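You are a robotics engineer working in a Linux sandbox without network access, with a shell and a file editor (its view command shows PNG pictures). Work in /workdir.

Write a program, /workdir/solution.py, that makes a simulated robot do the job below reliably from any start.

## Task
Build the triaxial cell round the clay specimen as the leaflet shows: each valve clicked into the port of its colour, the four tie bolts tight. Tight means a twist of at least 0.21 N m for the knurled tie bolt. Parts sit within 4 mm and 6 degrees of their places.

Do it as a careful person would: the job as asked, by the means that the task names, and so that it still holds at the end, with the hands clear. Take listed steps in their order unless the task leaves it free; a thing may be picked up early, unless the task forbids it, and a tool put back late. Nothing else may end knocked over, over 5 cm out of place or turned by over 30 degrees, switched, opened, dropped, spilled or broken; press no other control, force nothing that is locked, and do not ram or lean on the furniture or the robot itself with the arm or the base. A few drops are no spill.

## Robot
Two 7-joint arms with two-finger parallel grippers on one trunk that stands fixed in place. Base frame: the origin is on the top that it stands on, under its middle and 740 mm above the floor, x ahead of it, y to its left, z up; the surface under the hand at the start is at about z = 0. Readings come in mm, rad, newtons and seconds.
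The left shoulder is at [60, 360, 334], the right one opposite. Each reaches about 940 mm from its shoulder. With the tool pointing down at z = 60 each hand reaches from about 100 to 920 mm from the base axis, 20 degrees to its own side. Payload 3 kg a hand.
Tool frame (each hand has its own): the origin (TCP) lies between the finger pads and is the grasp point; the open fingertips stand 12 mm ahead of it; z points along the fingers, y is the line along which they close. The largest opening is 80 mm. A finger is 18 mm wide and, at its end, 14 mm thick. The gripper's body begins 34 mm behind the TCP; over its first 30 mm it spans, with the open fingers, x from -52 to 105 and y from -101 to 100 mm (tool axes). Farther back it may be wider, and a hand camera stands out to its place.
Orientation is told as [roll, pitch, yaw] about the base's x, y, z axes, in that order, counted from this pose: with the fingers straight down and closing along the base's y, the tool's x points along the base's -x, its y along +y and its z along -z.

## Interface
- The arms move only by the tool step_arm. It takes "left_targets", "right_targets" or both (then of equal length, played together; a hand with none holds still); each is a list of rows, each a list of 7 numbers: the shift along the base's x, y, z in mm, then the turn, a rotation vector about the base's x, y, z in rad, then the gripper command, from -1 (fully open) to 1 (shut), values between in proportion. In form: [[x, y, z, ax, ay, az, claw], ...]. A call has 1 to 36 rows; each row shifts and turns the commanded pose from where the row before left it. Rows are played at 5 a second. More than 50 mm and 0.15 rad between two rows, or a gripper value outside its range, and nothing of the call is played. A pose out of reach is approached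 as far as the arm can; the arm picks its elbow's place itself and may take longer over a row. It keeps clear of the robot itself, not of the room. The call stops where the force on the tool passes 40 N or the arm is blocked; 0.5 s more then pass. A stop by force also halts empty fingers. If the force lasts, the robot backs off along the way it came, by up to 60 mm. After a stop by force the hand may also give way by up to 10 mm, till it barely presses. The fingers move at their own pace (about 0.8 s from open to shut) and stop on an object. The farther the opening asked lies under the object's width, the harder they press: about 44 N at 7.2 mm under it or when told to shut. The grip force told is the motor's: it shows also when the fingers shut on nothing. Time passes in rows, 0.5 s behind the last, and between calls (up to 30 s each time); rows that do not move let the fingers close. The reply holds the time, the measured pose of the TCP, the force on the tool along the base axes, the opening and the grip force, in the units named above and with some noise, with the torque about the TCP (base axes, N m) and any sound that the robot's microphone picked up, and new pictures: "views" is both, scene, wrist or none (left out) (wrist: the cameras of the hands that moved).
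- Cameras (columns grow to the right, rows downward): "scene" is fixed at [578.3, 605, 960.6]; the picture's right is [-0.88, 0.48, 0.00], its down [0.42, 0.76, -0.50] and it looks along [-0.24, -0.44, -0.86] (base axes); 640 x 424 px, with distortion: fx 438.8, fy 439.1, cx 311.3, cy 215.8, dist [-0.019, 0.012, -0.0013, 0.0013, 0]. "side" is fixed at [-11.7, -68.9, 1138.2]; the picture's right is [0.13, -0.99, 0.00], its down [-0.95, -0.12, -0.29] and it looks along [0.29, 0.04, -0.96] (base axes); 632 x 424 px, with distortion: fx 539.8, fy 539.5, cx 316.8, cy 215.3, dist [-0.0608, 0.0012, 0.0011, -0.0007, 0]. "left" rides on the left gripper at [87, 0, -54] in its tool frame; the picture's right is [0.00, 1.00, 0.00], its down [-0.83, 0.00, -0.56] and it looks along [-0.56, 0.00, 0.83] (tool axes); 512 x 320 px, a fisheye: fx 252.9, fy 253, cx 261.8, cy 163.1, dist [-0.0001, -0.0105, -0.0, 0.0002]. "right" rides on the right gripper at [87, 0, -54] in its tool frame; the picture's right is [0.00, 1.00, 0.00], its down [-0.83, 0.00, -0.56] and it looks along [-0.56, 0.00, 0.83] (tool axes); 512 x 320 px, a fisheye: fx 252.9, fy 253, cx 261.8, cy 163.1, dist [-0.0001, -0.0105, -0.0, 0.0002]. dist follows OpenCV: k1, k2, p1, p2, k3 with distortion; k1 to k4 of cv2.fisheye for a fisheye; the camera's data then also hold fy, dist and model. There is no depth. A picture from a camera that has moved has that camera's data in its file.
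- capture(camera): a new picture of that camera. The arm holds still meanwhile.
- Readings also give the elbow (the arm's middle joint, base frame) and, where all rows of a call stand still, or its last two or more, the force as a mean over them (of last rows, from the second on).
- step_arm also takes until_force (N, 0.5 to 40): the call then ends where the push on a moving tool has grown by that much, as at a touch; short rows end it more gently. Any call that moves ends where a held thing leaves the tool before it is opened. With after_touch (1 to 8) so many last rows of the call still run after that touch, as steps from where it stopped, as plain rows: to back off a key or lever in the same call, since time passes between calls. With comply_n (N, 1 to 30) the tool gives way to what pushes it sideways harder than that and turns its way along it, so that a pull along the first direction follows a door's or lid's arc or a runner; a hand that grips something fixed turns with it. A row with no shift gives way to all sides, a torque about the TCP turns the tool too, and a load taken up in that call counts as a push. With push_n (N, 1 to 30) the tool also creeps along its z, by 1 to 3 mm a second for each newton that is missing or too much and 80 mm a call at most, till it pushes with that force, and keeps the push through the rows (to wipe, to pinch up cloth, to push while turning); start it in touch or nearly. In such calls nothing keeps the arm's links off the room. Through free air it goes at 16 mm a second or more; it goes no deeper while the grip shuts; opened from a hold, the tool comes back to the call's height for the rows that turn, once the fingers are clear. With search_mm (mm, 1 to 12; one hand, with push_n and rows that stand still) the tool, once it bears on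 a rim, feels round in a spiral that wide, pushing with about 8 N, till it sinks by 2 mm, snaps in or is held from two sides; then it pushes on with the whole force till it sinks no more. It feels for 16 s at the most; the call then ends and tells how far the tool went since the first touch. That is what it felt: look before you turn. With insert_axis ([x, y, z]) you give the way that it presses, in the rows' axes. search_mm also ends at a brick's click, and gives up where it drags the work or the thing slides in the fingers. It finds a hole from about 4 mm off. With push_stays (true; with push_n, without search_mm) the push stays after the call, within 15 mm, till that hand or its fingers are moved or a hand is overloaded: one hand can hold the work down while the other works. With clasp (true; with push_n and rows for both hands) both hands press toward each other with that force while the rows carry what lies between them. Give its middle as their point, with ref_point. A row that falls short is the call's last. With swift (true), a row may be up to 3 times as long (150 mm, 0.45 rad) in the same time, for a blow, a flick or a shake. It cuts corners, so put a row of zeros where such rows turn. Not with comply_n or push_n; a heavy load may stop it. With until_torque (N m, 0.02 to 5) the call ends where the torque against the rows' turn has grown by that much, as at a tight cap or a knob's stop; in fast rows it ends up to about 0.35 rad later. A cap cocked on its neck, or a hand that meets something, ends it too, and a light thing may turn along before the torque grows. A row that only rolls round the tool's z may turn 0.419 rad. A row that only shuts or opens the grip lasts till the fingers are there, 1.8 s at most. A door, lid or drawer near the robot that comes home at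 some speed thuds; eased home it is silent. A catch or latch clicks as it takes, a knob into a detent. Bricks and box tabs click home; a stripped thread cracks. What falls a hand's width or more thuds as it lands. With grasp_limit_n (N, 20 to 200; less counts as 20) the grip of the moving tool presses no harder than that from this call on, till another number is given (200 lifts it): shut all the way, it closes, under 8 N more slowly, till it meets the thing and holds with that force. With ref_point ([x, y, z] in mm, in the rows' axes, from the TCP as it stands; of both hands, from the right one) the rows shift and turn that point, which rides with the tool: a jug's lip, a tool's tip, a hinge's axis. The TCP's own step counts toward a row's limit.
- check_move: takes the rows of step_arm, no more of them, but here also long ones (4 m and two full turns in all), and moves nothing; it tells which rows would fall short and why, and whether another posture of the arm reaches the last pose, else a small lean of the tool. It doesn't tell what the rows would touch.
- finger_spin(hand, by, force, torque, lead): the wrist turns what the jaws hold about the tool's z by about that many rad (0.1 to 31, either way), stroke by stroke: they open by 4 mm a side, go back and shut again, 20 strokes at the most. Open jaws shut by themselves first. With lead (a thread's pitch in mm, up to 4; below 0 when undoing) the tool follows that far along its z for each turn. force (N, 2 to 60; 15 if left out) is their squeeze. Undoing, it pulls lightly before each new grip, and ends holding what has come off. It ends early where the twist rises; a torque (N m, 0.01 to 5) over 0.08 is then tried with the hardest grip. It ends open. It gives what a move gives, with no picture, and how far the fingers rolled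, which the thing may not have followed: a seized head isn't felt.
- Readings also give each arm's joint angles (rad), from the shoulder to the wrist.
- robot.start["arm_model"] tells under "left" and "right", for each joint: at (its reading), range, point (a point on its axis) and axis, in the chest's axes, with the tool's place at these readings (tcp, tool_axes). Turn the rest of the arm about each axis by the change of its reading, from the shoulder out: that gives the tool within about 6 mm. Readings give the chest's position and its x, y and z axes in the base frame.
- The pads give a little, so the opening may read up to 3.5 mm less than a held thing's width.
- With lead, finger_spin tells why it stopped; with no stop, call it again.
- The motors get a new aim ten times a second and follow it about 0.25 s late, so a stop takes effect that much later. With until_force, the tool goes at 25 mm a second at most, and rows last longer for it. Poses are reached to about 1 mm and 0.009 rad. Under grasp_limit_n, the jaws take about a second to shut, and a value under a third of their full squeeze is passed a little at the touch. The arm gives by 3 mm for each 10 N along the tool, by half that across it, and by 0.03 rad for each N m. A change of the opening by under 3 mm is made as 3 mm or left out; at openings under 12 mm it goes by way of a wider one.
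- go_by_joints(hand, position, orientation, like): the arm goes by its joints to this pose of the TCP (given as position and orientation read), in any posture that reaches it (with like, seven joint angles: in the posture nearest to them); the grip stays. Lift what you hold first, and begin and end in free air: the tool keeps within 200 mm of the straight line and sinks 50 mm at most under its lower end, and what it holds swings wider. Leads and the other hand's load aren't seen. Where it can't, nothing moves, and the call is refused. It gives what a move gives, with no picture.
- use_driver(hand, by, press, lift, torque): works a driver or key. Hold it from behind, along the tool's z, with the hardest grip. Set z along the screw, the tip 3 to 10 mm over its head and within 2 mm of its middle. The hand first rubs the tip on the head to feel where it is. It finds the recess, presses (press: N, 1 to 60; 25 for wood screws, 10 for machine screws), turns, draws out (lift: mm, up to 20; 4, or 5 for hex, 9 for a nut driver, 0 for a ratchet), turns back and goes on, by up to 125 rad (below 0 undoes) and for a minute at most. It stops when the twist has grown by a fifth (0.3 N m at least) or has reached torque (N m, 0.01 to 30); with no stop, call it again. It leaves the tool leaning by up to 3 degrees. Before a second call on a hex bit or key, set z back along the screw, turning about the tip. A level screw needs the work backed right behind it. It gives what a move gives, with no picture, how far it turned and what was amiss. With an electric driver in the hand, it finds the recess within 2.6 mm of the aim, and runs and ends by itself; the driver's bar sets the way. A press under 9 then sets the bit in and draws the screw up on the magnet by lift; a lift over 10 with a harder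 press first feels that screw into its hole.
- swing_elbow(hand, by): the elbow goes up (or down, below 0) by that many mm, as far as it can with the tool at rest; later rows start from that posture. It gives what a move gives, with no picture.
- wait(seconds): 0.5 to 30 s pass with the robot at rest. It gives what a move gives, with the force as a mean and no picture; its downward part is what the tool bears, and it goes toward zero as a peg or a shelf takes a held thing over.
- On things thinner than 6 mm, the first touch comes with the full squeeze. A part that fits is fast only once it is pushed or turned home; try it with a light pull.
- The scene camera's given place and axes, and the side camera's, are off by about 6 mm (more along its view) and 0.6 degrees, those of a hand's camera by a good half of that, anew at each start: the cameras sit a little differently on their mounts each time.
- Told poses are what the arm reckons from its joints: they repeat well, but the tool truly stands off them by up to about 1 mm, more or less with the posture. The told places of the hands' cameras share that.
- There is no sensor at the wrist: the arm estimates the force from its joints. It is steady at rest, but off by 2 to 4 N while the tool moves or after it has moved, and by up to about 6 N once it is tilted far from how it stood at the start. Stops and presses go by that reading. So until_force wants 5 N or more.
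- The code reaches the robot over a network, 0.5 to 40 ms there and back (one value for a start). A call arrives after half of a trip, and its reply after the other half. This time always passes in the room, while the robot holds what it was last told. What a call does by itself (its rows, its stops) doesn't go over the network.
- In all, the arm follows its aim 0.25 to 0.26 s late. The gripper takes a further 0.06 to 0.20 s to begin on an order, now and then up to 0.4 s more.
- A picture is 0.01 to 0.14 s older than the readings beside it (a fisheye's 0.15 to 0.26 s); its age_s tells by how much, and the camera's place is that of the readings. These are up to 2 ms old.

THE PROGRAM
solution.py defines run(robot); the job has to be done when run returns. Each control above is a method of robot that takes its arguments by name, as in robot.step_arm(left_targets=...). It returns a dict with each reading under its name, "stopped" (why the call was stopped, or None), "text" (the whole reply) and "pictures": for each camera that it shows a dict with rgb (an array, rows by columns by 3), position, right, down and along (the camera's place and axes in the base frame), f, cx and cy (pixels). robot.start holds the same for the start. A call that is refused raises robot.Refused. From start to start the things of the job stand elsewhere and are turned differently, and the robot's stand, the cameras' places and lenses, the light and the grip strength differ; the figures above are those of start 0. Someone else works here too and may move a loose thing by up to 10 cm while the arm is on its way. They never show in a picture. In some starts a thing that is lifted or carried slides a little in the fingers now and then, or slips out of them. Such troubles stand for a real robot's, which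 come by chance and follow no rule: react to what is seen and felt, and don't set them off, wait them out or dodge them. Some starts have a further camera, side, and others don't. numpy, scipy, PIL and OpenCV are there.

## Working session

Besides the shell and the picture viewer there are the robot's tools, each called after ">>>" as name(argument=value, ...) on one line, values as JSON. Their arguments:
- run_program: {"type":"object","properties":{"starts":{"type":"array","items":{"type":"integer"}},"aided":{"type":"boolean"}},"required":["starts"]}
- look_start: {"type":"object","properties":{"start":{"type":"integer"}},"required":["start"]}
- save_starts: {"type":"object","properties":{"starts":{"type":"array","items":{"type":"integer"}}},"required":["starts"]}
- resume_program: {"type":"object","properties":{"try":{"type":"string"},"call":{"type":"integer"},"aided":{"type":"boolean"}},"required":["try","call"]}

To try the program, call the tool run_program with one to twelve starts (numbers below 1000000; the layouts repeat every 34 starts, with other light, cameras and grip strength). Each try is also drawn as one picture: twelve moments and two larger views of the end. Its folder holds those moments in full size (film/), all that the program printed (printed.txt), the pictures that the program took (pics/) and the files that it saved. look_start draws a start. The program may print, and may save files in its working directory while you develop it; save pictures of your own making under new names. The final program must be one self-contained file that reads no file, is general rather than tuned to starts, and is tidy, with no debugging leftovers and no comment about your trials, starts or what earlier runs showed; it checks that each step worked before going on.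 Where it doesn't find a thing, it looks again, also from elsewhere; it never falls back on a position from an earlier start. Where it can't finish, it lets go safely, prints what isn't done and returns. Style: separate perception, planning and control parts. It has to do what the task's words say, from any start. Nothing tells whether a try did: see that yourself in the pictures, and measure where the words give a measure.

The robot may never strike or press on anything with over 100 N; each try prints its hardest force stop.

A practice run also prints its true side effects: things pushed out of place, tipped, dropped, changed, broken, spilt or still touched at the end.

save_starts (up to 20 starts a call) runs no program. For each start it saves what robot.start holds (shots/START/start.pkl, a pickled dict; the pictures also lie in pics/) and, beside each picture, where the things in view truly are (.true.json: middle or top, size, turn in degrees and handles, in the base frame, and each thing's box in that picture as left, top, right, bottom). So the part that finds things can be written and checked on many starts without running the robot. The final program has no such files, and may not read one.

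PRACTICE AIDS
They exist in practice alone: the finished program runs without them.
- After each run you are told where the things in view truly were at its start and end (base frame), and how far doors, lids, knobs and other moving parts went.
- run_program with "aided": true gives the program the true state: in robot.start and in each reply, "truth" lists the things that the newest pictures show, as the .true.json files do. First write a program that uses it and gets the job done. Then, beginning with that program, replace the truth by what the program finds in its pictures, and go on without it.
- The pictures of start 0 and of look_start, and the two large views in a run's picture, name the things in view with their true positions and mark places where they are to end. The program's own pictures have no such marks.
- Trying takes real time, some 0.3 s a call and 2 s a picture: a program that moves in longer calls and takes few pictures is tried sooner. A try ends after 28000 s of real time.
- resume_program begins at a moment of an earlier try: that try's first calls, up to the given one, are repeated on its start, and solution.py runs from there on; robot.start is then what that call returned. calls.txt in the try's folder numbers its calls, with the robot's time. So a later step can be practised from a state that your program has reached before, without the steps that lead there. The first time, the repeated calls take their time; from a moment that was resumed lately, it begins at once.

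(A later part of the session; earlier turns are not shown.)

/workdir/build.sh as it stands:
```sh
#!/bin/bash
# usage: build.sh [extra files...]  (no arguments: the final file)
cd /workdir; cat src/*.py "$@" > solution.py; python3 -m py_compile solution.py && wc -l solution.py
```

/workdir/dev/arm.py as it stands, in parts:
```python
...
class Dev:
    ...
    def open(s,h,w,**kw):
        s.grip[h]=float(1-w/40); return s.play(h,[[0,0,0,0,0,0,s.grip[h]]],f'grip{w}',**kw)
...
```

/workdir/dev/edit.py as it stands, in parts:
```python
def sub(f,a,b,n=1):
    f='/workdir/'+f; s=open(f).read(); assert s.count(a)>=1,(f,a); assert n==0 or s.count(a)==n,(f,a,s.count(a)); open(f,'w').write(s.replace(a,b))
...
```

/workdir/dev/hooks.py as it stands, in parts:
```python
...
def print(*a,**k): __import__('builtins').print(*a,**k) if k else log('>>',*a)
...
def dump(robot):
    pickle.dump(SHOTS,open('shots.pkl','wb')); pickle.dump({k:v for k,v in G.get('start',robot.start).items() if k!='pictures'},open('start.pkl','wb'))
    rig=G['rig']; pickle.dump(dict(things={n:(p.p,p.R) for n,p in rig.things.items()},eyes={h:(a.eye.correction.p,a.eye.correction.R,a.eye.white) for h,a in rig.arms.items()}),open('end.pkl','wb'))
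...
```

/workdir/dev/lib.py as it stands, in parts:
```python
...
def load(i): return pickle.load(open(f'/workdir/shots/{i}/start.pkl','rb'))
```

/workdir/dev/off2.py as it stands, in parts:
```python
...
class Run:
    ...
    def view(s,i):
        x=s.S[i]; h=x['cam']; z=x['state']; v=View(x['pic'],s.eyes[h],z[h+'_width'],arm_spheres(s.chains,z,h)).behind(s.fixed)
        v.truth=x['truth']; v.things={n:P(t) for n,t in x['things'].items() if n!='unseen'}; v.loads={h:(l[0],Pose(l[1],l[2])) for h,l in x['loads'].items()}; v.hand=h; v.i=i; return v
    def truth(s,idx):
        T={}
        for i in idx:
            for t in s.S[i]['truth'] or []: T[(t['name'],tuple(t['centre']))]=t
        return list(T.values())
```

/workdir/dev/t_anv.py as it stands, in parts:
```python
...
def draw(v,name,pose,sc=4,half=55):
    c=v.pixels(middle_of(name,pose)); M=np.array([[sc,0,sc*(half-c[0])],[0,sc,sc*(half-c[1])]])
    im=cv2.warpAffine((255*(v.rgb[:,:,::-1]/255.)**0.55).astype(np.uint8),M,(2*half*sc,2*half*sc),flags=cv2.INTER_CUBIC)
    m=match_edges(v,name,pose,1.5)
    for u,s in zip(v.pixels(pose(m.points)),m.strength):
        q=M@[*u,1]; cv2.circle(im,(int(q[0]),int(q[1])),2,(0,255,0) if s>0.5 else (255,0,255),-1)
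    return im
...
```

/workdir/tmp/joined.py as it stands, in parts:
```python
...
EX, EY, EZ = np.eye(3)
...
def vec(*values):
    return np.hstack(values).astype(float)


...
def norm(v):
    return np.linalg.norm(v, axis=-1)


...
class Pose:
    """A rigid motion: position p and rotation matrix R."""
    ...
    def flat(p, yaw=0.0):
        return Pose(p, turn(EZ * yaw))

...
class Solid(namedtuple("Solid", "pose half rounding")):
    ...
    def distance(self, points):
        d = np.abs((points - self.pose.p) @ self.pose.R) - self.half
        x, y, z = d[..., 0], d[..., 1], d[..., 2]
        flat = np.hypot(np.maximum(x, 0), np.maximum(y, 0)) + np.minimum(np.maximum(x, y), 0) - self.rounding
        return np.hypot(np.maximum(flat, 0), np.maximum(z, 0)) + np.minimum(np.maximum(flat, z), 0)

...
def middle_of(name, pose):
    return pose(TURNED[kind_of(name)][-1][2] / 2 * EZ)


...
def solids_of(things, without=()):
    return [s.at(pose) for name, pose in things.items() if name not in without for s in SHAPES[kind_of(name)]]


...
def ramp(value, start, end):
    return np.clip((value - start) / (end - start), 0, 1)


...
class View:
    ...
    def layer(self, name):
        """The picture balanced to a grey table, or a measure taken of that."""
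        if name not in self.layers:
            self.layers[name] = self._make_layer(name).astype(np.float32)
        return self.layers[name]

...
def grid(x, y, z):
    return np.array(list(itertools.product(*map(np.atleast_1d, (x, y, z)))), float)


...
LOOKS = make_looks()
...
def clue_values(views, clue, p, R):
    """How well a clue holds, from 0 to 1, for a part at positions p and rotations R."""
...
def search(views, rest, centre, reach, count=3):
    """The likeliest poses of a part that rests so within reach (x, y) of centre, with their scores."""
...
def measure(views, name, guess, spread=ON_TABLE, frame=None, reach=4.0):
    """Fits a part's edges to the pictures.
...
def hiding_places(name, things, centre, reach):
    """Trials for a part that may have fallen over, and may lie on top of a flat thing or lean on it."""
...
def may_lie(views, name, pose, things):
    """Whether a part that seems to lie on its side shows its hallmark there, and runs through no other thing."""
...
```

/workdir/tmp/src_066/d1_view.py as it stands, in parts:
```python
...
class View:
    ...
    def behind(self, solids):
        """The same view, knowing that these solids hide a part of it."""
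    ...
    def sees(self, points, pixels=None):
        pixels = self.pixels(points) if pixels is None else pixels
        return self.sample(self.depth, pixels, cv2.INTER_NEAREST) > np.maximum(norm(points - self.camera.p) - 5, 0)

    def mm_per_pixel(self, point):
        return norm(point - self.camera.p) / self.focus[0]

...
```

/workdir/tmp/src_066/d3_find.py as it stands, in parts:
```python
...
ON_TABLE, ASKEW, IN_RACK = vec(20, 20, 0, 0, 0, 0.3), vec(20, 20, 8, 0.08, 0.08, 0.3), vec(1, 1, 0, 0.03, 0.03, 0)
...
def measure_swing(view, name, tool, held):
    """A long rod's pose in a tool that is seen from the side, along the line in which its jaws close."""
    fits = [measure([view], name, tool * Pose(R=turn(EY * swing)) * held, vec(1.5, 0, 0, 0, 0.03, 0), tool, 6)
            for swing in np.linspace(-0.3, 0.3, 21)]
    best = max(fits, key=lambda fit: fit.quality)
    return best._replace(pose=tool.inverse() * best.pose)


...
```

```bash
cd /workdir/dev && cat > t_ps.py <<'EOF'
from off2 import *
import time
for pat in ('066_start155','066_start33','066_start59','066_start140','066_start41'):
    r=Run(pat); idx=[i for i,x in enumerate(r.S) if x['tag']=='view_from']
    groups=[]
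    for i in idx:
        if groups and groups[-1][-1]==i-1 and len(groups[-1])<3: groups[-1].append(i)
        else: groups.append([i])
    seen=0
    for g in groups:
        V=[r.view(i) for i in g]; T=[t for t in r.truth(g) if t['name']=='loading piston' and t['tilt']>30 and t['centre'][2]<40]
        if not T: continue
        t=T[0]; c=vec(t['centre']); things={n:p for n,p in V[0].things.items() if n!='piston'}
        V=[v.behind(solids_of(things)) for v in V]
        if min(v.mm_per_pixel(c) for v in V)>1.5 or not all(v.sees(c[None])[0] for v in V): continue
        rest=LOOKS['piston'].rests[1]
        best=max((measure(V,'piston',Pose.flat(c*[1,1,0],y)*rest.pose,reach=4) for y in np.arange(0,np.pi,0.06)),key=lambda f:f.quality)
        p=best.pose
        cl=[clue_values(V,k,p.p[None],p.R[None])[0] for k in rest.clues]
        S=search(V,rest,c,60,count=4)
        print(pat,g,t['centre'],t['tilt'],f'q{best.quality:.2f} n{best.seen} mm/px {V[0].mm_per_pixel(c):.2f}',np.round(cl,2),may_lie(V,'piston',p,things),[(round(s,2),round(norm(middle_of('piston',q)-c))) for s,q in S],flush=True)
        seen+=1
        if seen>=3: break
EOF
timeout 200 python3 t_ps.py; sed -n 60,174p ../src/d1_view.py
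```

```text
066_start155 [40, 41, 42] [184.0, -24.0, 6.0] 90 q0.60 n205 mm/px 1.43 [0.64 0.53 1.   0.57 0.59] True [(np.float64(0.71), 94), (np.float64(0.7), 77), (np.float64(0.7), 69), (np.float64(0.69), 2)]
066_start33 [40, 41, 42] [177.0, -57.0, 18.0] 78 q0.54 n169 mm/px 1.21 [0.57 0.51 0.96 0.55 0.43] False [(np.float64(0.65), 13), (np.float64(0.64), 43), (np.float64(0.64), 12), (np.float64(0.63), 55)]
066_start33 [61, 62, 63] [177.0, -57.0, 18.0] 78 q0.62 n176 mm/px 1.29 [0.73 0.69 1.   0.54 0.52] False [(np.float64(0.76), 14), (np.float64(0.76), 13), (np.float64(0.74), 38), (np.float64(0.71), 13)]
066_start33 [64, 65, 66] [177.0, -57.0, 18.0] 78 q0.50 n205 mm/px 0.99 [0.79 0.63 1.   0.64 0.33] False [(np.float64(0.74), 14), (np.float64(0.74), 14), (np.float64(0.7), 23), (np.float64(0.69), 12)]
066_start59 [40, 41, 42] [423.0, -418.0, 6.0] 90 q0.59 n186 mm/px 1.32 [0.82 0.73 0.97 0.83 0.55] True [(np.float64(0.86), 3), (np.float64(0.86), 3), (np.float64(0.77), 5), (np.float64(0.76), 11)]
066_start59 [51, 52, 53] [423.0, -418.0, 6.0] 90 q0.59 n187 mm/px 1.37 [0.87 0.81 1.   0.82 0.58] True [(np.float64(0.88), 3), (np.float64(0.87), 3), (np.float64(0.77), 9), (np.float64(0.77), 3)]
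066_start140 [40, 41, 42] [220.0, -68.0, 6.0] 90 q0.63 n184 mm/px 1.28 [0.76 0.83 1.   0.89 0.75] True [(np.float64(0.87), 1), (np.float64(0.86), 2), (np.float64(0.78), 1), (np.float64(0.77), 4)]
066_start140 [46, 47, 48] [220.0, -68.0, 6.0] 90 q0.37 n297 mm/px 0.83 [0.81 0.7  1.   0.93 0.59] True [(np.float64(0.87), 1), (np.float64(0.86), 1), (np.float64(0.78), 5), (np.float64(0.78), 5)]
066_start140 [49, 50, 51] [220.0, -68.0, 6.0] 90 q0.38 n297 mm/px 0.81 [0.81 0.85 1.   0.92 0.71] True [(np.float64(0.87), 1), (np.float64(0.87), 1), (np.float64(0.78), 5), (np.float64(0.78), 4)]
066_start41 [40, 41, 42] [496.0, -178.0, 6.0] 90 q0.50 n202 mm/px 1.20 [0.78 0.74 1.   0.68 0.57] True [(np.float64(0.8), 2), (np.float64(0.8), 2), (np.float64(0.76), 8), (np.float64(0.75), 4)]
066_start41 [43, 44, 45] [496.0, -178.0, 6.0] 90 q0.57 n310 mm/px 0.78 [0.81 0.72 1.   0.79 0.44] True [(np.float64(0.78), 5), (np.float64(0.77), 5), (np.float64(0.75), 7), (np.float64(0.75), 5)]
    @property
    def tool(self):
        return self.told * self.eye.mount.inverse()

    def pixels(self, points, camera=None):
        camera = camera or self.camera
        local = (points - camera.p) @ camera.R
        radius = np.hypot(local[..., 0], local[..., 1]) + 1e-9
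        angle = np.arctan2(radius, local[..., 2])
        bent = angle * np.polyval(self.lens, np.minimum(angle, 1.4) ** 2)
        return self.centre + self.focus * local[..., :2] * (bent / radius)[..., None]

    def _free_depth(self, opening, robot_spheres):
        """How far each pixel sees before it meets the robot; the lens's black corners see nothing."""
        depth, camera = np.full(self.rgb.shape[:2], FAR_OFF, np.float32), self.camera
        outlines = []
        for *centre, radius in robot_spheres:
            towards = centre - camera.p
            if angle_between(towards, camera.axis) < 1.5:
                outlines.append((norm(towards), centre + circle(1.1 * radius)[:, :2] @ np.array(across(unit(towards)))))
        for block in np.sort(gripper_blocks(opening)) + vec(-1, 1) * (0 if self.eye.calibrated else 5):
            outlines.append((0.0, self.tool(list(itertools.product(*block)))))
        for distance, outline in sorted(outlines, key=lambda o: -o[0]):
            cv2.fillConvexPoly(depth, cv2.convexHull(self.pixels(outline).round().astype(np.int32)), float(distance))
        rows, columns = np.indices(depth.shape)
        depth[np.hypot(columns - self.centre[0], rows - self.centre[1]) > 1.03 * self.focus[0]] = 0
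        depth[[0, 1, -2, -1]] = depth[:, [0, 1, -2, -1]] = 0
        return depth

    def rays(self, pixels):
        """Unit vectors from the camera through the pixels."""
        flat = (pixels - self.centre) / self.focus
        angles = np.linspace(0, 1.4, 100)
        angle = np.interp(norm(flat), angles * np.polyval(self.lens, angles ** 2), angles)[..., None]
        return np.concatenate([unit(flat) * np.sin(angle), np.cos(angle)], -1) @ self.camera.R.T

    def behind(self, solids):
        """The same view, knowing that these solids hide a part of it."""
        rows, columns = self.clear.shape
        rays = self.rays(np.dstack(np.meshgrid(np.arange(0.5, columns, 2), np.arange(0.5, rows, 2))))
        depth, eye = np.full(rays.shape[:2], FAR_OFF, np.float32), self.camera.p
        for solid in solids:
            size, towards = norm(solid.half + solid.rounding * vec(1, 0, 0)) + 3, solid.pose.p - eye
            near = rays @ towards > np.sqrt(max(towards @ towards - size ** 2, 0)) - size * (norm(towards) < size)
            depth[near] = np.minimum(depth[near], solid.first_hit(eye, rays[near], 1.5))
        view = copy.copy(self)
        view.depth = np.minimum(self.depth, cv2.resize(depth, (columns, rows), interpolation=cv2.INTER_NEAREST))
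        return view

    def sample(self, image, pixels, how=cv2.INTER_LINEAR):
        """The image's values at an array (..., 2) of pixels."""
        flat = pixels.reshape(-1, 2).astype(np.float32)
        width = 1024
        padded = np.zeros((-(-len(flat) // width) * width or width, 2), np.float32)
        padded[:len(flat)] = flat
        values = cv2.remap(image, padded.reshape(-1, width, 2), None, how)
        return values.reshape(len(padded), -1)[:len(flat)].reshape(pixels.shape[:-1] + image.shape[2:])

    def sees(self, points, pixels=None):
        pixels = self.pixels(points) if pixels is None else pixels
        return self.sample(self.depth, pixels, cv2.INTER_NEAREST) > np.maximum(norm(points - self.camera.p) - 5, 0)

    def mm_per_pixel(self, point):
        return norm(point - self.camera.p) / self.focus[0]

    def table_colour(self):
        """The colour that most of the picture has."""
        return np.median(self.rgb[self.clear], axis=0)

    def layer(self, name):
        """The picture balanced to a grey table, or a measure taken of that."""
        if name not in self.layers:
            self.layers[name] = self._make_layer(name).astype(np.float32)
        return self.layers[name]

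    def _make_layer(self, name):
        if name == "balanced":
            image = self.rgb / self.eye.white
            grey = self.clear & (np.ptp(image, axis=-1) < 0.12 * image.max(-1))
            return image / np.percentile(image[grey] if grey.any() else image, 60)
        if name == "contrast":
            red, green, blue = np.moveaxis(np.sqrt(self.layer("balanced") + 0.05), -1, 0)
            opponents = [(red + green + blue) / 1.5, 1.5 * (red - green), red + green - 2 * blue]
            return cv2.GaussianBlur(np.dstack(opponents), None, 0.7)
        if name == "grain":
            dx, dy = (cv2.Sobel(self.layer("contrast"), -1, *order, scale=1 / 8) for order in ((1, 0), (0, 1)))
            moments = [dot(dx, dx) - dot(dy, dy), 2 * dot(dx, dy), dot(dx, dx) + dot(dy, dy)]
            tensor = cv2.GaussianBlur(np.dstack(moments), None, 0.8)
            return tensor[..., :2] / (tensor[..., 2:] + 0.025 ** 2)
        if name == "edgy":
            return norm(self.layer("grain"))
        if name == "hsv":
            return cv2.cvtColor(cv2.GaussianBlur(self.layer("balanced"), None, 0.7), cv2.COLOR_RGB2HSV)
        hue, saturation, value = np.moveaxis(self.layer("hsv"), -1, 0)
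        measures = ((hue + 60) % 360 - 60, saturation, value)
        match = 1.0
        for measure, (low, high), soft in zip(measures, PAINTS[name], (4, 0.07, 0.15)):
            match = match * ramp(measure, low - soft, low) * ramp(measure, high + soft, high)
        return match


class Eye:
    """A hand's camera: where it is said to sit on the tool, and how far off that is."""

    def __init__(self):
        self.mounts = []
        self.correction, self.calibrated = Pose(), False
        self.white = np.ones(3)

    def note(self, tool, picture):
        self.mounts.append(tool.inverse() * told_camera(picture))
        turns = Rotation.from_matrix([m.R for m in self.mounts])
        self.mount = Pose(np.mean([m.p for m in self.mounts], 0), turns.mean().as_matrix())
```

```bash
cd /workdir && cat > tmp/e.py <<'EOF'
import sys; sys.path.insert(0,'/workdir/dev')
from edit import *
sub('src/d3_find.py','''vec(1.5, 0, 0, 0, 0.03, 0), tool, 6)
            for swing in np.linspace(-0.3, 0.3, 21)]''','''vec(3, 0, 0, 0, 0.03, 0), tool, 6)
            for swing in np.linspace(-0.6, 0.6, 41)]''')
EOF
python3 tmp/e.py; cd dev; cat lib.py | head -20; cat > t_ps2.py <<'EOF'
from off2 import *
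import time,lib
for pat in ('066_start155','066_start33','066_start59','066_start140','066_start41'):
    r=Run(pat); g=[40,41,42]
    V=[r.view(i) for i in g]; T=[t for t in r.truth(g) if t['name']=='loading piston']
    t=T[0]; c=vec(t['centre']); things={n:p for n,p in V[0].things.items() if n!='piston'}
    V=[v.behind(solids_of(things)) for v in V]
    for k,(rest,mid,ext) in enumerate(hiding_places('piston',things,c,190)):
        t0=time.time(); S=search(V,rest,mid,ext,count=30); t1=time.time(); leans=any(rest is l for l in LOOKS['piston'].leanings); out=[]
        for i,(s,p) in enumerate(S):
            f=measure(V,'piston',p,ASKEW if leans else ON_TABLE,reach=6 if leans else 4); m=(s+f.quality*min(f.seen/40,1))/2-rest.handicap
            if m>0.55 and may_lie(V,'piston',f.pose,things): out.append((i,round(float(m),2),round(norm(middle_of('piston',f.pose)-c))))
        print(pat,k,f'{t1-t0:.1f}s {time.time()-t1:.1f}s',out,flush=True)
EOF
timeout 280 python3 t_ps2.py
```

```text
import glob,os,pickle
_src=''.join(open(f).read() for f in sorted(glob.glob('/workdir/src/*.py')))
open('/workdir/tmp/joined.py','w').write(_src)
exec(compile(_src,'/workdir/tmp/joined.py','exec'),globals())
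np.set_printoptions(precision=2,suppress=True,linewidth=170)
def load(i): return pickle.load(open(f'/workdir/shots/{i}/start.pkl','rb'))
066_start155 0 0.5s 0.6s []
066_start155 1 4.4s 0.6s [(0, 0.64, 203), (1, 0.59, 210), (5, 0.66, 203), (7, 0.63, 2), (11, 0.6, 1), (12, 0.59, 95), (16, 0.61, 209)]
066_start155 2 5.9s 1.0s [(1, 0.61, 200), (5, 0.59, 71), (9, 0.61, 98), (27, 0.58, 70)]
066_start155 3 9.3s 1.1s [(1, 0.55, 164), (3, 0.58, 135), (10, 0.61, 246), (11, 0.58, 69)]
066_start155 4 9.3s 1.0s [(0, 0.59, 148), (1, 0.61, 221), (2, 0.61, 239), (4, 0.59, 149), (5, 0.58, 229), (6, 0.72, 243), (8, 0.6, 67), (9, 0.72, 240), (12, 0.67, 260), (13, 0.6, 250), (14, 0.57, 75), (17, 0.63, 269), (25, 0.56, 147)]
066_start155 5 2.9s 0.6s [(0, 0.69, 92), (2, 0.57, 71), (4, 0.66, 72), (6, 0.57, 242), (8, 0.65, 80), (11, 0.64, 93), (13, 0.6, 216), (14, 0.64, 81), (15, 0.62, 64), (28, 0.6, 68)]
066_start155 6 1.7s 0.6s [(0, 0.65, 204), (1, 0.66, 204), (3, 0.58, 223), (6, 0.56, 212), (7, 0.62, 195), (10, 0.57, 215), (18, 0.63, 162), (22, 0.58, 167)]
066_start155 7 1.3s 0.6s []
066_start33 0 0.5s 0.6s [(0, 0.58, 157), (1, 0.6, 147)]
066_start33 1 4.7s 0.6s [(0, 0.64, 160), (1, 0.75, 167), (2, 0.58, 157), (3, 0.61, 162), (4, 0.64, 166), (5, 0.65, 166), (21, 0.57, 167)]
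066_start33 2 5.8s 0.9s [(0, 0.58, 159), (2, 0.65, 159), (4, 0.61, 159)]
066_start33 3 7.9s 1.0s [(0, 0.58, 153), (1, 0.66, 151), (3, 0.65, 149), (9, 0.58, 145), (17, 0.6, 154)]
066_start33 4 8.1s 1.0s [(4, 0.62, 139), (5, 0.64, 144), (6, 0.63, 143), (7, 0.56, 147), (8, 0.6, 143), (9, 0.58, 140), (15, 0.6, 151), (18, 0.57, 138)]
066_start33 5 1.1s 0.5s [(1, 0.69, 353), (3, 0.72, 348), (4, 0.74, 332), (6, 0.65, 354), (7, 0.56, 339), (8, 0.73, 329), (11, 0.69, 361), (12, 0.61, 338), (13, 0.6, 364), (14, 0.6, 367), (15, 0.58, 376), (16, 0.61, 336), (20, 0.6, 341), (21, 0.56, 320), (23, 0.71, 347), (25, 0.65, 348), (27, 0.61, 352)]
066_start33 6 1.3s 0.6s [(0, 0.75, 285), (1, 0.71, 284), (2, 0.72, 283), (3, 0.65, 282), (4, 0.66, 288), (5, 0.65, 287), (8, 0.61, 281), (10, 0.65, 282), (17, 0.64, 282), (18, 0.6, 287), (20, 0.61, 281), (21, 0.62, 294), (24, 0.57, 290), (26, 0.62, 292), (27, 0.61, 300), (28, 0.55, 304)]
066_start33 7 1.8s 0.6s [(0, 0.62, 99), (1, 0.61, 101), (2, 0.6, 99), (3, 0.59, 100), (5, 0.57, 105), (8, 0.56, 103)]
066_start33 8 1.7s 0.5s [(0, 0.66, 223), (1, 0.55, 271), (3, 0.56, 223), (6, 0.55, 135), (9, 0.59, 223), (13, 0.56, 134)]
066_start59 0 0.4s 0.6s []
066_start59 1 4.2s 0.6s [(0, 0.65, 225), (1, 0.71, 1), (2, 0.72, 2), (4, 0.62, 148), (5, 0.57, 215), (6, 0.62, 2), (7, 0.76, 152), (8, 0.83, 156), (9, 0.58, 14), (10, 0.57, 12), (11, 0.56, 15), (12, 0.57, 227), (13, 0.59, 8), (14, 0.56, 85), (15, 0.56, 169), (16, 0.66, 165), (17, 0.58, 9), (19, 0.63, 186), (20, 0.61, 13), (21, 0.6, 10), (22, 0.77, 163), (24, 0.56, 156), (25, 0.61, 158), (26, 0.64, 177), (28, 0.72, 183), (29, 0.65, 166)]
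066_start59 2 4.9s 0.9s [(0, 0.68, 2), (1, 0.66, 9), (3, 0.68, 149), (4, 0.62, 222), (10, 0.63, 174), (15, 0.57, 155), (17, 0.59, 11), (22, 0.6, 211), (26, 0.58, 154)]
066_start59 3 6.3s 1.0s [(0, 0.57, 41), (1, 0.58, 228), (6, 0.56, 143), (7, 0.6, 222), (8, 0.61, 165), (14, 0.57, 151)]
066_start59 4 6.8s 1.0s [(0, 0.62, 149), (9, 0.55, 208), (11, 0.62, 142), (18, 0.63, 128), (23, 0.57, 156)]
066_start59 5 1.4s 0.5s [(0, 0.77, 340), (1, 0.65, 348), (2, 0.74, 340), (3, 0.57, 340), (4, 0.57, 343), (5, 0.72, 345), (6, 0.68, 343), (7, 0.8, 345), (8, 0.63, 355), (9, 0.68, 343), (13, 0.73, 346), (15, 0.62, 339), (16, 0.8, 345), (18, 0.68, 339), (19, 0.61, 337), (20, 0.59, 336), (21, 0.6, 354), (23, 0.73, 286), (24, 0.65, 338), (25, 0.71, 347), (26, 0.6, 366), (28, 0.57, 336), (29, 0.69, 351)]
066_start59 6 1.6s 0.5s [(0, 0.63, 183), (1, 0.62, 182), (2, 0.6, 80), (4, 0.56, 160), (5, 0.58, 157), (13, 0.56, 97)]
066_start59 7 1.3s 0.6s [(0, 0.66, 207), (2, 0.63, 207), (3, 0.61, 223), (4, 0.61, 205), (5, 0.61, 209), (6, 0.59, 212), (7, 0.64, 209), (8, 0.59, 230), (10, 0.6, 218), (11, 0.66, 214), (12, 0.58, 229), (16, 0.63, 217)]
066_start59 8 3.0s 0.6s [(3, 0.57, 215), (6, 0.56, 210), (19, 0.56, 192), (27, 0.58, 197)]
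066_start140 0 0.4s 0.6s [(0, 0.65, 113)]
066_start140 1 5.0s 0.5s [(0, 0.76, 1), (1, 0.75, 1), (9, 0.62, 3), (21, 0.64, 13)]
066_start140 2 6.1s 0.9s [(0, 0.69, 6), (1, 0.67, 5), (17, 0.58, 139), (18, 0.62, 4), (27, 0.56, 13)]
066_start140 3 8.7s 1.0s [(1, 0.59, 23), (2, 0.6, 216), (15, 0.56, 218)]
066_start140 4 8.7s 1.0s []
066_start140 5 2.1s 0.6s [(0, 0.77, 278), (1, 0.57, 291), (2, 0.58, 286), (5, 0.59, 298), (7, 0.55, 289), (9, 0.67, 278), (13, 0.73, 237), (14, 0.56, 293), (15, 0.7, 137), (24, 0.61, 278), (25, 0.61, 278), (28, 0.66, 137)]
066_start140 6 1.5s 0.6s [(0, 0.59, 158)]
066_start140 7 1.8s 0.6s [(0, 0.58, 112), (1, 0.63, 110), (2, 0.58, 105), (3, 0.57, 107), (4, 0.58, 105), (5, 0.58, 113), (6, 0.56, 105), (15, 0.56, 104)]
066_start140 8 2.2s 0.6s [(1, 0.58, 178), (2, 0.57, 185), (3, 0.55, 185), (6, 0.55, 179), (9, 0.55, 179), (10, 0.56, 182)]
066_start41 0 0.4s 0.5s []
066_start41 1 3.3s 0.6s [(1, 0.66, 1), (2, 0.66, 2), (5, 0.56, 208), (7, 0.63, 1), (8, 0.56, 202), (9, 0.68, 176), (10, 0.8, 184), (11, 0.6, 7), (16, 0.58, 8), (21, 0.56, 14), (23, 0.69, 10), (24, 0.56, 210), (26, 0.79, 198)]
066_start41 2 4.2s 1.0s [(2, 0.58, 9), (3, 0.56, 199), (5, 0.57, 10), (10, 0.57, 17), (29, 0.55, 122)]
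066_start41 3 5.2s 1.0s []
066_start41 4 5.5s 1.0s []
066_start41 5 1.9s 0.6s [(0, 0.67, 199), (1, 0.63, 198), (2, 0.63, 192), (3, 0.58, 194), (4, 0.61, 205), (5, 0.6, 208), (6, 0.62, 202), (7, 0.56, 196), (10, 0.64, 115), (11, 0.57, 205), (12, 0.56, 187), (15, 0.56, 117), (23, 0.6, 108), (27, 0.56, 130), (28, 0.56, 198)]
066_start41 6 0.6s 0.5s []
066_start41 7 1.3s 0.6s [(2, 0.59, 176), (3, 0.56, 162), (4, 0.56, 190), (6, 0.6, 140), (7, 0.57, 174), (10, 0.63, 185), (11, 0.56, 200), (17, 0.62, 151)]
```

```bash
cd /workdir && md5sum solution.py && diff -r src tmp/src_066 | head -150
```

```text
d487b949b1aad3ec786b42af14c98b23  solution.py
diff -r src/d3_find.py tmp/src_066/d3_find.py
172,173c172,173
<     fits = [measure([view], name, tool * Pose(R=turn(EY * swing)) * held, vec(3, 0, 0, 0, 0.03, 0), tool, 6)
<             for swing in np.linspace(-0.6, 0.6, 41)]
---
>     fits = [measure([view], name, tool * Pose(R=turn(EY * swing)) * held, vec(1.5, 0, 0, 0, 0.03, 0), tool, 6)
>             for swing in np.linspace(-0.3, 0.3, 21)]
diff -r src/d4_stock.py tmp/src_066/d4_stock.py
106,109c106,108
<     """The rest on the table that a part comes to when it is let go at that pose.  A slanting rod topples."""
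<     rest, kept = nearest_rest(name, pose).pose, SHAPES[kind_of(name)][0].pose.p
<     if kind_of(name) in RODS and 0.2 < pose.axis[2] < 0.9:
<         rest, kept = look_of(name).rests[1].pose, np.zeros(3)
---
>     """The rest on the table that a part comes to when it is let go at that pose."""
>     rest = nearest_rest(name, pose).pose
>     middle = SHAPES[kind_of(name)][0].pose.p
112c111
<     return turned.shifted((pose(kept) - turned(kept)) * [1, 1, 0])
---
>     return turned.shifted((pose(middle) - turned(middle)) * [1, 1, 0])
diff -r src/g_moves.py tmp/src_066/g_moves.py
333,334c333,334
<     """Ways to put a held part down so that it comes to rest on a spot of the table, clear of all else."""
<     tilts, options = laying_tilts(name, held), []
---
>     """Ways to put a held part down on a spot of the table."""
>     tilts, load, options = laying_tilts(name, held), load_spheres(name, held), []
338,340c338,339
<         tool = tool.shifted(vec((spot - solids_of({name: settled(name, tool * held)})[0].pose.p)[:2], lift))
<         spheres = np.vstack([load_spheres(name, pose) for pose in (tool * held, settled(name, tool * held))])
<         clear = room.tool_gaps(np.zeros(3), np.eye(3), spheres).min()
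---
>         tool = tool.shifted(vec((spot - solids_of({name: tool * held})[0].pose.p)[:2], lift))
>         clear = room.tool_gaps(tool.p, tool.R, load).min()
diff -r src/j_job.py tmp/src_066/j_job.py
18d17
<         self.homes = {}
161,163d159
<         holes = self.things["bolt rack"](RACK_HOLES + RACK_FLOOR * EZ)
<         self.homes = {name: holes[norm(holes - pose.p).argmin()]
<                       for name, pose in self.things.items() if kind_of(name) in RODS}
461,462d456
<         if kind_of(name) in RODS:
<             self.sight_rod(taker)
diff -r src/k_steps.py tmp/src_066/k_steps.py
25a26
>         self.borrowed = {}
46,50c47,49
<         point, base = seat(None)[0], self.things["base"]
<         cell = [part for part in ["base"] + self.fitted if kind_of(part) not in ("valve", "bolt")]
<         beneath = cell if SHAPES["base"][0].at(base).distance(point * [1, 1, 0]) < 1 else []
<         yaw, twist = base.yaw if name == "plate" else None, FIRST_TURN if name in BOLTS else 0.0
<         options = setting_options(held, point, depth + 35, yaw, twist)
---
>         beneath = [part for part in ["base"] + self.fitted if kind_of(part) not in ("valve", "bolt")]
>         yaw = self.things["base"].yaw if name == "plate" else None
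>         options = setting_options(held, seat(None)[0], depth + 35, yaw, FIRST_TURN if name in BOLTS else 0.0)
149c148
<         if arm.troubles_with_hold:
---
>         if arm.troubles_with_hold or arm.load in self.borrowed:
230a230,231
>         holes = self.things["bolt rack"](RACK_HOLES + RACK_FLOOR * EZ)
>         self.borrowed[rod] = holes[norm(holes - self.things[rod].p).argmin()]
237d237
<         self.sight_rod(arm)
241,247c241,243
<         """Frees a hand: a rod goes back into its hole in the rack if it will, anything else onto the table."""
<         def home(view):
<             return self.homes[name], EZ
< 
<         name, depth = arm.load, RACK_TOP - RACK_FLOOR
<         may_go_home = name in self.homes and arm.grip.use == "fit" and arm.troubles_with_hold < 4
<         if not (may_go_home and self.setting_plan(arm, name, arm.held, home, depth + 6)):
---
>         """Frees a hand: a borrowed rod goes back into its hole if it will, anything else onto the table."""
>         name, hole = arm.load, self.borrowed.get(arm.load)
>         if hole is None or arm.grip.use != "fit" or arm.troubles_with_hold > 2:
249c245,246
<         if self.lower(arm, self.start_rod(arm, home, depth, 8.0), 8, speed=20) > 12:
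---
>         tool = self.start_rod(arm, lambda view: (hole, EZ), RACK_TOP - RACK_FLOOR, 8.0)
>         if self.lower(arm, tool, 8, speed=20) > 12:
252c249
<         self.things[name] = Pose(self.homes[name])
---
>         self.things[name] = Pose(self.borrowed.pop(name))
```

```bash
cd /workdir && ./build.sh && python3 -m pyflakes solution.py 2>&1 | head; awk 'length>120' solution.py | head; cd dev && timeout 200 python3 t_lay.py 9
```

```text
3074 solution.py
python3.13: No module named pyflakes
1 0/1(0.2) t1.05 c1 re1 | 0/1(0.2) t0.85 c6 re1 | 0/1(0.2) t1.25 c0 re2 | 0/1(0.2) t1.05 c3 re2 | 0/1(0.2) t1.05 c4 re2 | 0/1(0.2) t1.05 c2 re3 14
4 0/1(0.2) t0.85 c5 re1 | 0/1(0.2) t1.25 c0 re0 | 0/1(0.2) t1.25 c1 re1 | 0/1(0.2) t1.25 c0 re0 | 0/1(0.2) t1.05 c2 re1 | 0/1(0.2) t1.05 c2 re0 11
19 0/1(0.2) t1.25 c1 re2 | 0/1(0.2) t1.05 c5 re1 | 0/1(0.2) t1.25 c1 re2 | 0/1(0.2) t0.85 c5 re1 | 0/1(0.2) t1.05 c2 re1 | 0/1(0.2) t0.85 c6 re1 17
29 0/1(0.2) t1.25 c1 re1 | 0/1(0.2) t1.25 c2 re1 | 0/1(0.2) t1.25 c1 re0 | 0/1(0.2) t1.05 c2 re3 | 0/1(0.2) t1.05 c2 re1 | 0/1(0.2) t1.05 c2 re1 10
```

```bash
cd /workdir/dev && cat > t_ps3.py <<'EOF'
from off2 import *
import time,lib,sys
out=[]
for pat in sys.argv[2:]:
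    r=Run(pat); g=[40,41,42]
    V=[r.view(i) for i in g]; T=[t for t in r.truth(g) if t['name']=='loading piston']
    t=T[0]; c=vec(t['centre']); things={n:p for n,p in V[0].things.items() if n!='piston'}
    V=[v.behind(solids_of(things)) for v in V]; C=[]
    for k,(rest,mid,ext) in enumerate(hiding_places('piston',things,c,190)):
        if k==0: continue
        leans=any(rest is l for l in LOOKS['piston'].leanings)
        for i,(s,p) in enumerate(search(V,rest,mid,ext,count=10)):
            f=measure(V,'piston',p,ASKEW if leans else ON_TABLE,reach=6 if leans else 4); m=(s+f.quality*min(f.seen/40,1))/2-rest.handicap
            if m>0.55 and may_lie(V,'piston',f.pose,things): C.append((m,k,i,s,f.quality,f.seen,f.pose.p,f.pose.R,norm(middle_of('piston',f.pose)-c)))
    out.append((pat,C))
pickle.dump(out,open(f'/workdir/tmp/ps3_{sys.argv[1]}.pkl','wb'))
EOF
(timeout 250 python3 t_ps3.py a 066_start155 066_start59 066_start41 &  timeout 250 python3 t_ps3.py b 066_start33 066_start140; wait); cat > t_ps4.py <<'EOF'
from off2 import *
rows=[]
for pat,C in pickle.load(open('/workdir/tmp/ps3_a.pkl','rb'))+pickle.load(open('/workdir/tmp/ps3_b.pkl','rb')):
    r=Run(pat); V=[r.view(i) for i in (40,41,42)]; things={n:p for n,p in V[0].things.items() if n!='piston'}; V=[v.behind(solids_of(things)) for v in V]
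    C.sort(key=lambda c:-c[0]); sel=[c for c in C if c[-1]<6][:1]
    for c in C:
        if c[-1]>30 and len(sel)<6 and all(norm(c[6]-d[6])>30 for d in sel): sel.append(c)
    ims=[]
    for m,k,i,s,q,n,p,R,e in sel:
        pose=Pose(p,R); core=pose(np.linspace(6,109,20)[:,None]*EZ)
        gap=min((so.distance(core).min(),nm) for nm,pl in things.items() for so in solids_of({nm:pl}) if nm!='leaflet')
        vis=[round(float(v.sees(core).mean()),1) for v in V]
        print(pat,f'm{m:.2f} k{k} i{i} s{s:.2f} q{q:.2f} n{n} e{e:.0f}',middle_of('piston',pose).round(),f'gap {gap[0]:.0f} {gap[1]}',vis)
        v=V[int(np.argmax(vis))]; im=cv2.resize(draw(v,'piston',pose),(230,230)); cv2.putText(im,f'{m:.2f} e{e:.0f}',(4,16),0,0.55,(0,0,255),2); ims.append(im)
    rows.append(np.hstack(ims+[np.zeros((230,230,3),np.uint8)]*(6-len(ims))))
cv2.imwrite('/workdir/tmp/ps.png',np.vstack(rows))
EOF
python3 t_ps4.py
```

```text
066_start155 m0.63 k1 i7 s0.69 q0.57 n205 e2 [186. -24.   6.] gap 15 base [1.0, 1.0, 1.0]
066_start155 m0.72 k4 i9 s0.71 q0.85 n54 e240 [ 337. -205.   43.] gap 15 bolt rack [1.0, 0.0, 0.0]
066_start155 m0.69 k5 i0 s0.71 q0.67 n187 e92 [240.  45.  28.] gap 6 base [1.0, 0.8, 1.0]
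066_start155 m0.66 k1 i5 s0.70 q0.63 n75 e203 [ 55. 132.   6.] gap 7 plate [1.0, 0.5, 0.9]
066_start155 m0.66 k5 i4 s0.68 q0.65 n204 e72 [241.  13.  28.] gap 6 base [1.0, 1.0, 1.0]
066_start155 m0.65 k6 i0 s0.72 q0.57 n169 e204 [ 57. 135.  24.] gap 8 plate [1.0, 0.3, 1.0]
066_start59 m0.72 k1 i2 s0.86 q0.57 n186 e2 [ 423. -420.    6.] gap 30 plate [1.0, 1.0, 1.0]
066_start59 m0.83 k1 i8 s0.76 q0.89 n44 e156 [ 535. -309.    6.] gap 37 valve yellow [0.2, 0.5, 1.0]
066_start59 m0.80 k5 i7 s0.80 q0.81 n48 e345 [360. -79.  28.] gap 6 base [1.0, 0.0, 0.3]
066_start59 m0.77 k5 i0 s0.86 q0.83 n33 e340 [384. -81.  28.] gap 6 base [1.0, 0.0, 0.1]
066_start59 m0.76 k1 i7 s0.76 q0.77 n59 e152 [ 535. -316.    6.] gap 37 valve yellow [0.2, 0.4, 1.0]
066_start59 m0.66 k7 i0 s0.69 q0.62 n130 e207 [ 220. -388.   28.] gap 7 valve stand [1.0, 0.3, 0.8]
066_start41 m0.66 k1 i1 s0.80 q0.52 n208 e1 [ 495. -179.    6.] gap 25 anvil [1.0, 1.0, 1.0]
066_start41 m0.68 k1 i9 s0.75 q0.61 n109 e176 [543.  -8.   6.] gap 30 valve yellow [0.8, 0.2, 0.5]
066_start41 m0.67 k5 i0 s0.82 q0.52 n118 e199 [350. -44.  24.] gap 6 plate [1.0, 0.0, 1.0]
066_start41 m0.63 k5 i1 s0.82 q0.44 n126 e198 [350. -45.  24.] gap 6 plate [1.0, 0.0, 1.0]
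066_start41 m0.62 k5 i6 s0.70 q0.53 n120 e202 [422.  10.  24.] gap 7 plate [1.0, 0.0, 1.0]
066_start41 m0.60 k7 i6 s0.61 q0.59 n93 e140 [ 375. -228.   56.] gap 20 bolt rack [1.0, 0.0, 0.3]
066_start33 m0.75 k6 i0 s0.81 q0.70 n103 e285 [456.  -0.  24.] gap 6 plate [0.0, 1.0, 1.0]
066_start33 m0.75 k1 i1 s0.82 q0.68 n95 e167 [335.  -3.   6.] gap 3 plate [0.0, 1.0, 1.0]
066_start33 m0.74 k5 i4 s0.80 q0.83 n33 e332 [438. 147.  28.] gap 6 base [0.0, 1.0, 0.0]
066_start33 m0.73 k5 i8 s0.79 q0.67 n54 e329 [438. 142.  28.] gap 6 base [0.0, 1.0, 0.1]
066_start33 m0.71 k6 i1 s0.79 q0.63 n109 e284 [456.  -2.  24.] gap 6 plate [0.0, 1.0, 1.0]
066_start33 m0.69 k5 i1 s0.81 q0.80 n28 e353 [387. 226.  28.] gap 6 base [0.0, 1.0, 0.0]
066_start140 m0.76 k1 i0 s0.87 q0.64 n198 e1 [219. -67.   6.] gap 37 plate [0.9, 1.0, 1.0]
066_start140 m0.77 k5 i0 s0.85 q0.69 n40 e278 [248. 207.  28.] gap 6 base [1.0, 0.0, 0.0]
066_start140 m0.63 k7 i1 s0.63 q0.63 n183 e110 [118. -32.  28.] gap 8 valve stand [1.0, 1.0, 1.0]
066_start140 m0.60 k3 i2 s0.79 q0.53 n43 e216 [304. 130.  29.] gap 7 base [0.5, 0.0, 0.3]
066_start140 m0.59 k6 i0 s0.69 q0.48 n81 e158 [328.  46.  24.] gap 7 plate [0.0, 0.3, 1.0]
066_start140 m0.59 k5 i5 s0.82 q0.35 n65 e298 [193. 228.  28.] gap 6 base [1.0, 0.0, 0.2]
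```

View /workdir/tmp/ps.png

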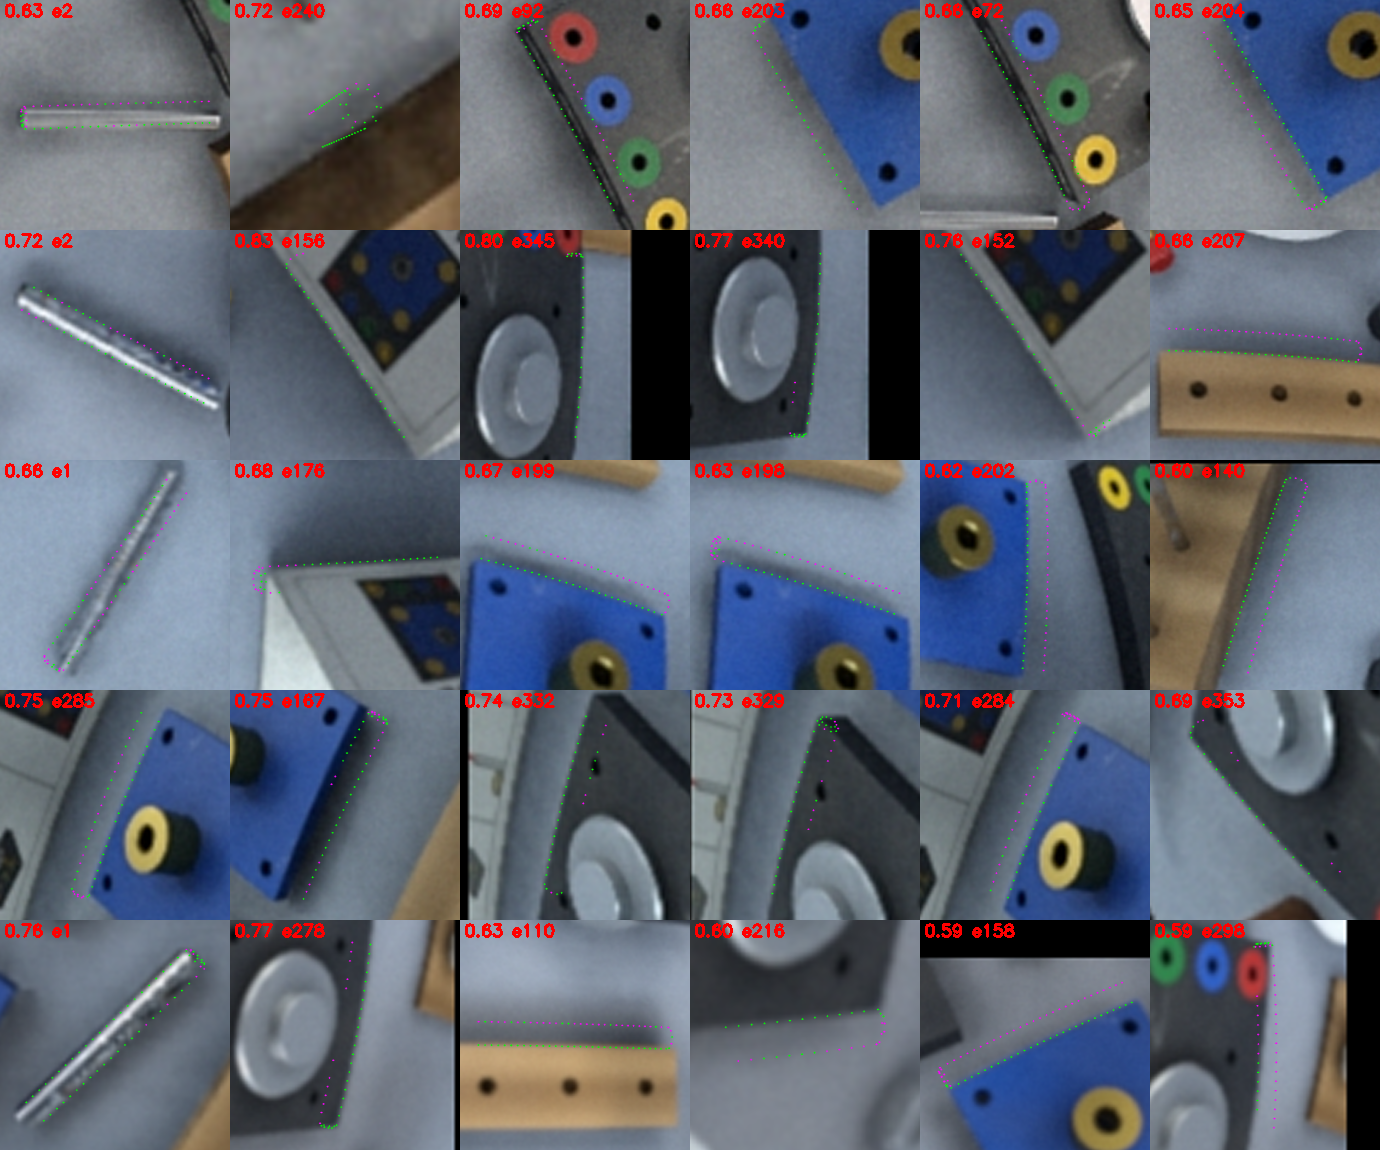

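```bash
cd /workdir/dev && cat > t_ps5.py <<'EOF'
from off2 import *
def glint(v,size,lo,hi,dil):
    val=v.layer('hsv')[...,2]; u=np.clip(val*110,0,255).astype(np.uint8)
    return ramp(cv2.dilate((u.astype(np.float32)-cv2.medianBlur(u,size))/110,np.ones((dil,dil))),lo,hi).astype(np.float32)
def tophat(v,size,lo,hi,dil):
    val=v.layer('hsv')[...,2]
    return ramp(cv2.dilate(cv2.morphologyEx(val,cv2.MORPH_TOPHAT,np.ones((size,size))),np.ones((dil,dil))),lo,hi).astype(np.float32)
F=[lambda v:glint(v,21,0.02,0.1,5),lambda v:glint(v,9,0.02,0.06,5),lambda v:tophat(v,7,0.04,0.12,5),lambda v:tophat(v,9,0.04,0.14,3),lambda v:tophat(v,11,0.05,0.15,5)]
pts=grid(0,0,np.linspace(8,107,10))
for pat,C in pickle.load(open('/workdir/tmp/ps3_a.pkl','rb'))+pickle.load(open('/workdir/tmp/ps3_b.pkl','rb')):
    r=Run(pat); V=[r.view(i) for i in (40,41,42)]; things={n:p for n,p in V[0].things.items() if n!='piston'}
    for v in V:
        for k,f in enumerate(F): v.layers[f'g{k}']=f(v)
    V=[v.behind(solids_of(things)) for v in V]
    T=np.array([[clue_values(V,(f'g{k}',pts),c[6][None],c[7][None])[0] for k in range(len(F))] for c in C]); e=np.array([c[-1] for c in C])
    print(pat,'true',T[e<5].max(0) if (e<5).any() else None,'false max',T[e>30].max(0),'n>0.6',(T[e>30]>0.6).sum(0),'of',(e>30).sum())
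    # close views of the true one
    for i in range(43,len(r.S)):
        if r.S[i]['tag']!='view_from' or not (e<5).any(): continue
        v=r.view(i); c=C[int(e.argmin())]; pose=Pose(c[6],c[7]); mid=middle_of('piston',pose)
        tt=[t for t in v.truth or [] if t['name']=='loading piston' and norm(mid-t['centre'])<6]
        if tt and v.mm_per_pixel(mid)<1.0 and v.sees(pose(pts)).all():
            for k,f in enumerate(F): v.layers[f'g{k}']=f(v)
            print('    close',i,f'{v.mm_per_pixel(mid):.2f}',np.array([clue_values([v],(f'g{k}',pts),c[6][None],c[7][None])[0] for k in range(len(F))]))
EOF
timeout 200 python3 t_ps5.py
```

```text
066_start155 true [1.   0.99 0.99 0.98 1.  ] false max [0.89 0.98 0.9  0.83 0.89] n>0.6 [2 2 2 2 2] of 26
066_start59 true [1.   1.   1.   0.98 1.  ] false max [1.   0.99 1.   1.   1.  ] n>0.6 [13 12 12 12 13] of 39
066_start41 true [0.84 0.89 0.88 0.73 0.88] false max [0.87 0.89 0.81 0.7  0.78] n>0.6 [1 1 1 1 1] of 17
    close 43 0.78 [0.88 0.88 0.87 0.77 0.92]
    close 44 0.77 [0.62 0.68 0.65 0.59 0.67]
    close 45 0.80 [0.9  0.9  0.98 0.85 0.99]
066_start33 true None false max [0.52 0.69 0.47 0.35 0.63] n>0.6 [0 1 0 0 1] of 43
066_start140 true [1.   1.   1.   0.99 1.  ] false max [0.43 0.27 0.3  0.22 0.32] n>0.6 [0 0 0 0 0] of 20
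    close 46 0.83 [0.99 1.   0.98 0.97 0.99]
    close 47 0.81 [1. 1. 1. 1. 1.]
    close 48 0.81 [1. 1. 1. 1. 1.]
    close 49 0.81 [0.96 0.84 0.91 0.7  0.93]
    close 50 0.81 [1. 1. 1. 1. 1.]
    close 51 0.81 [1. 1. 1. 1. 1.]
```

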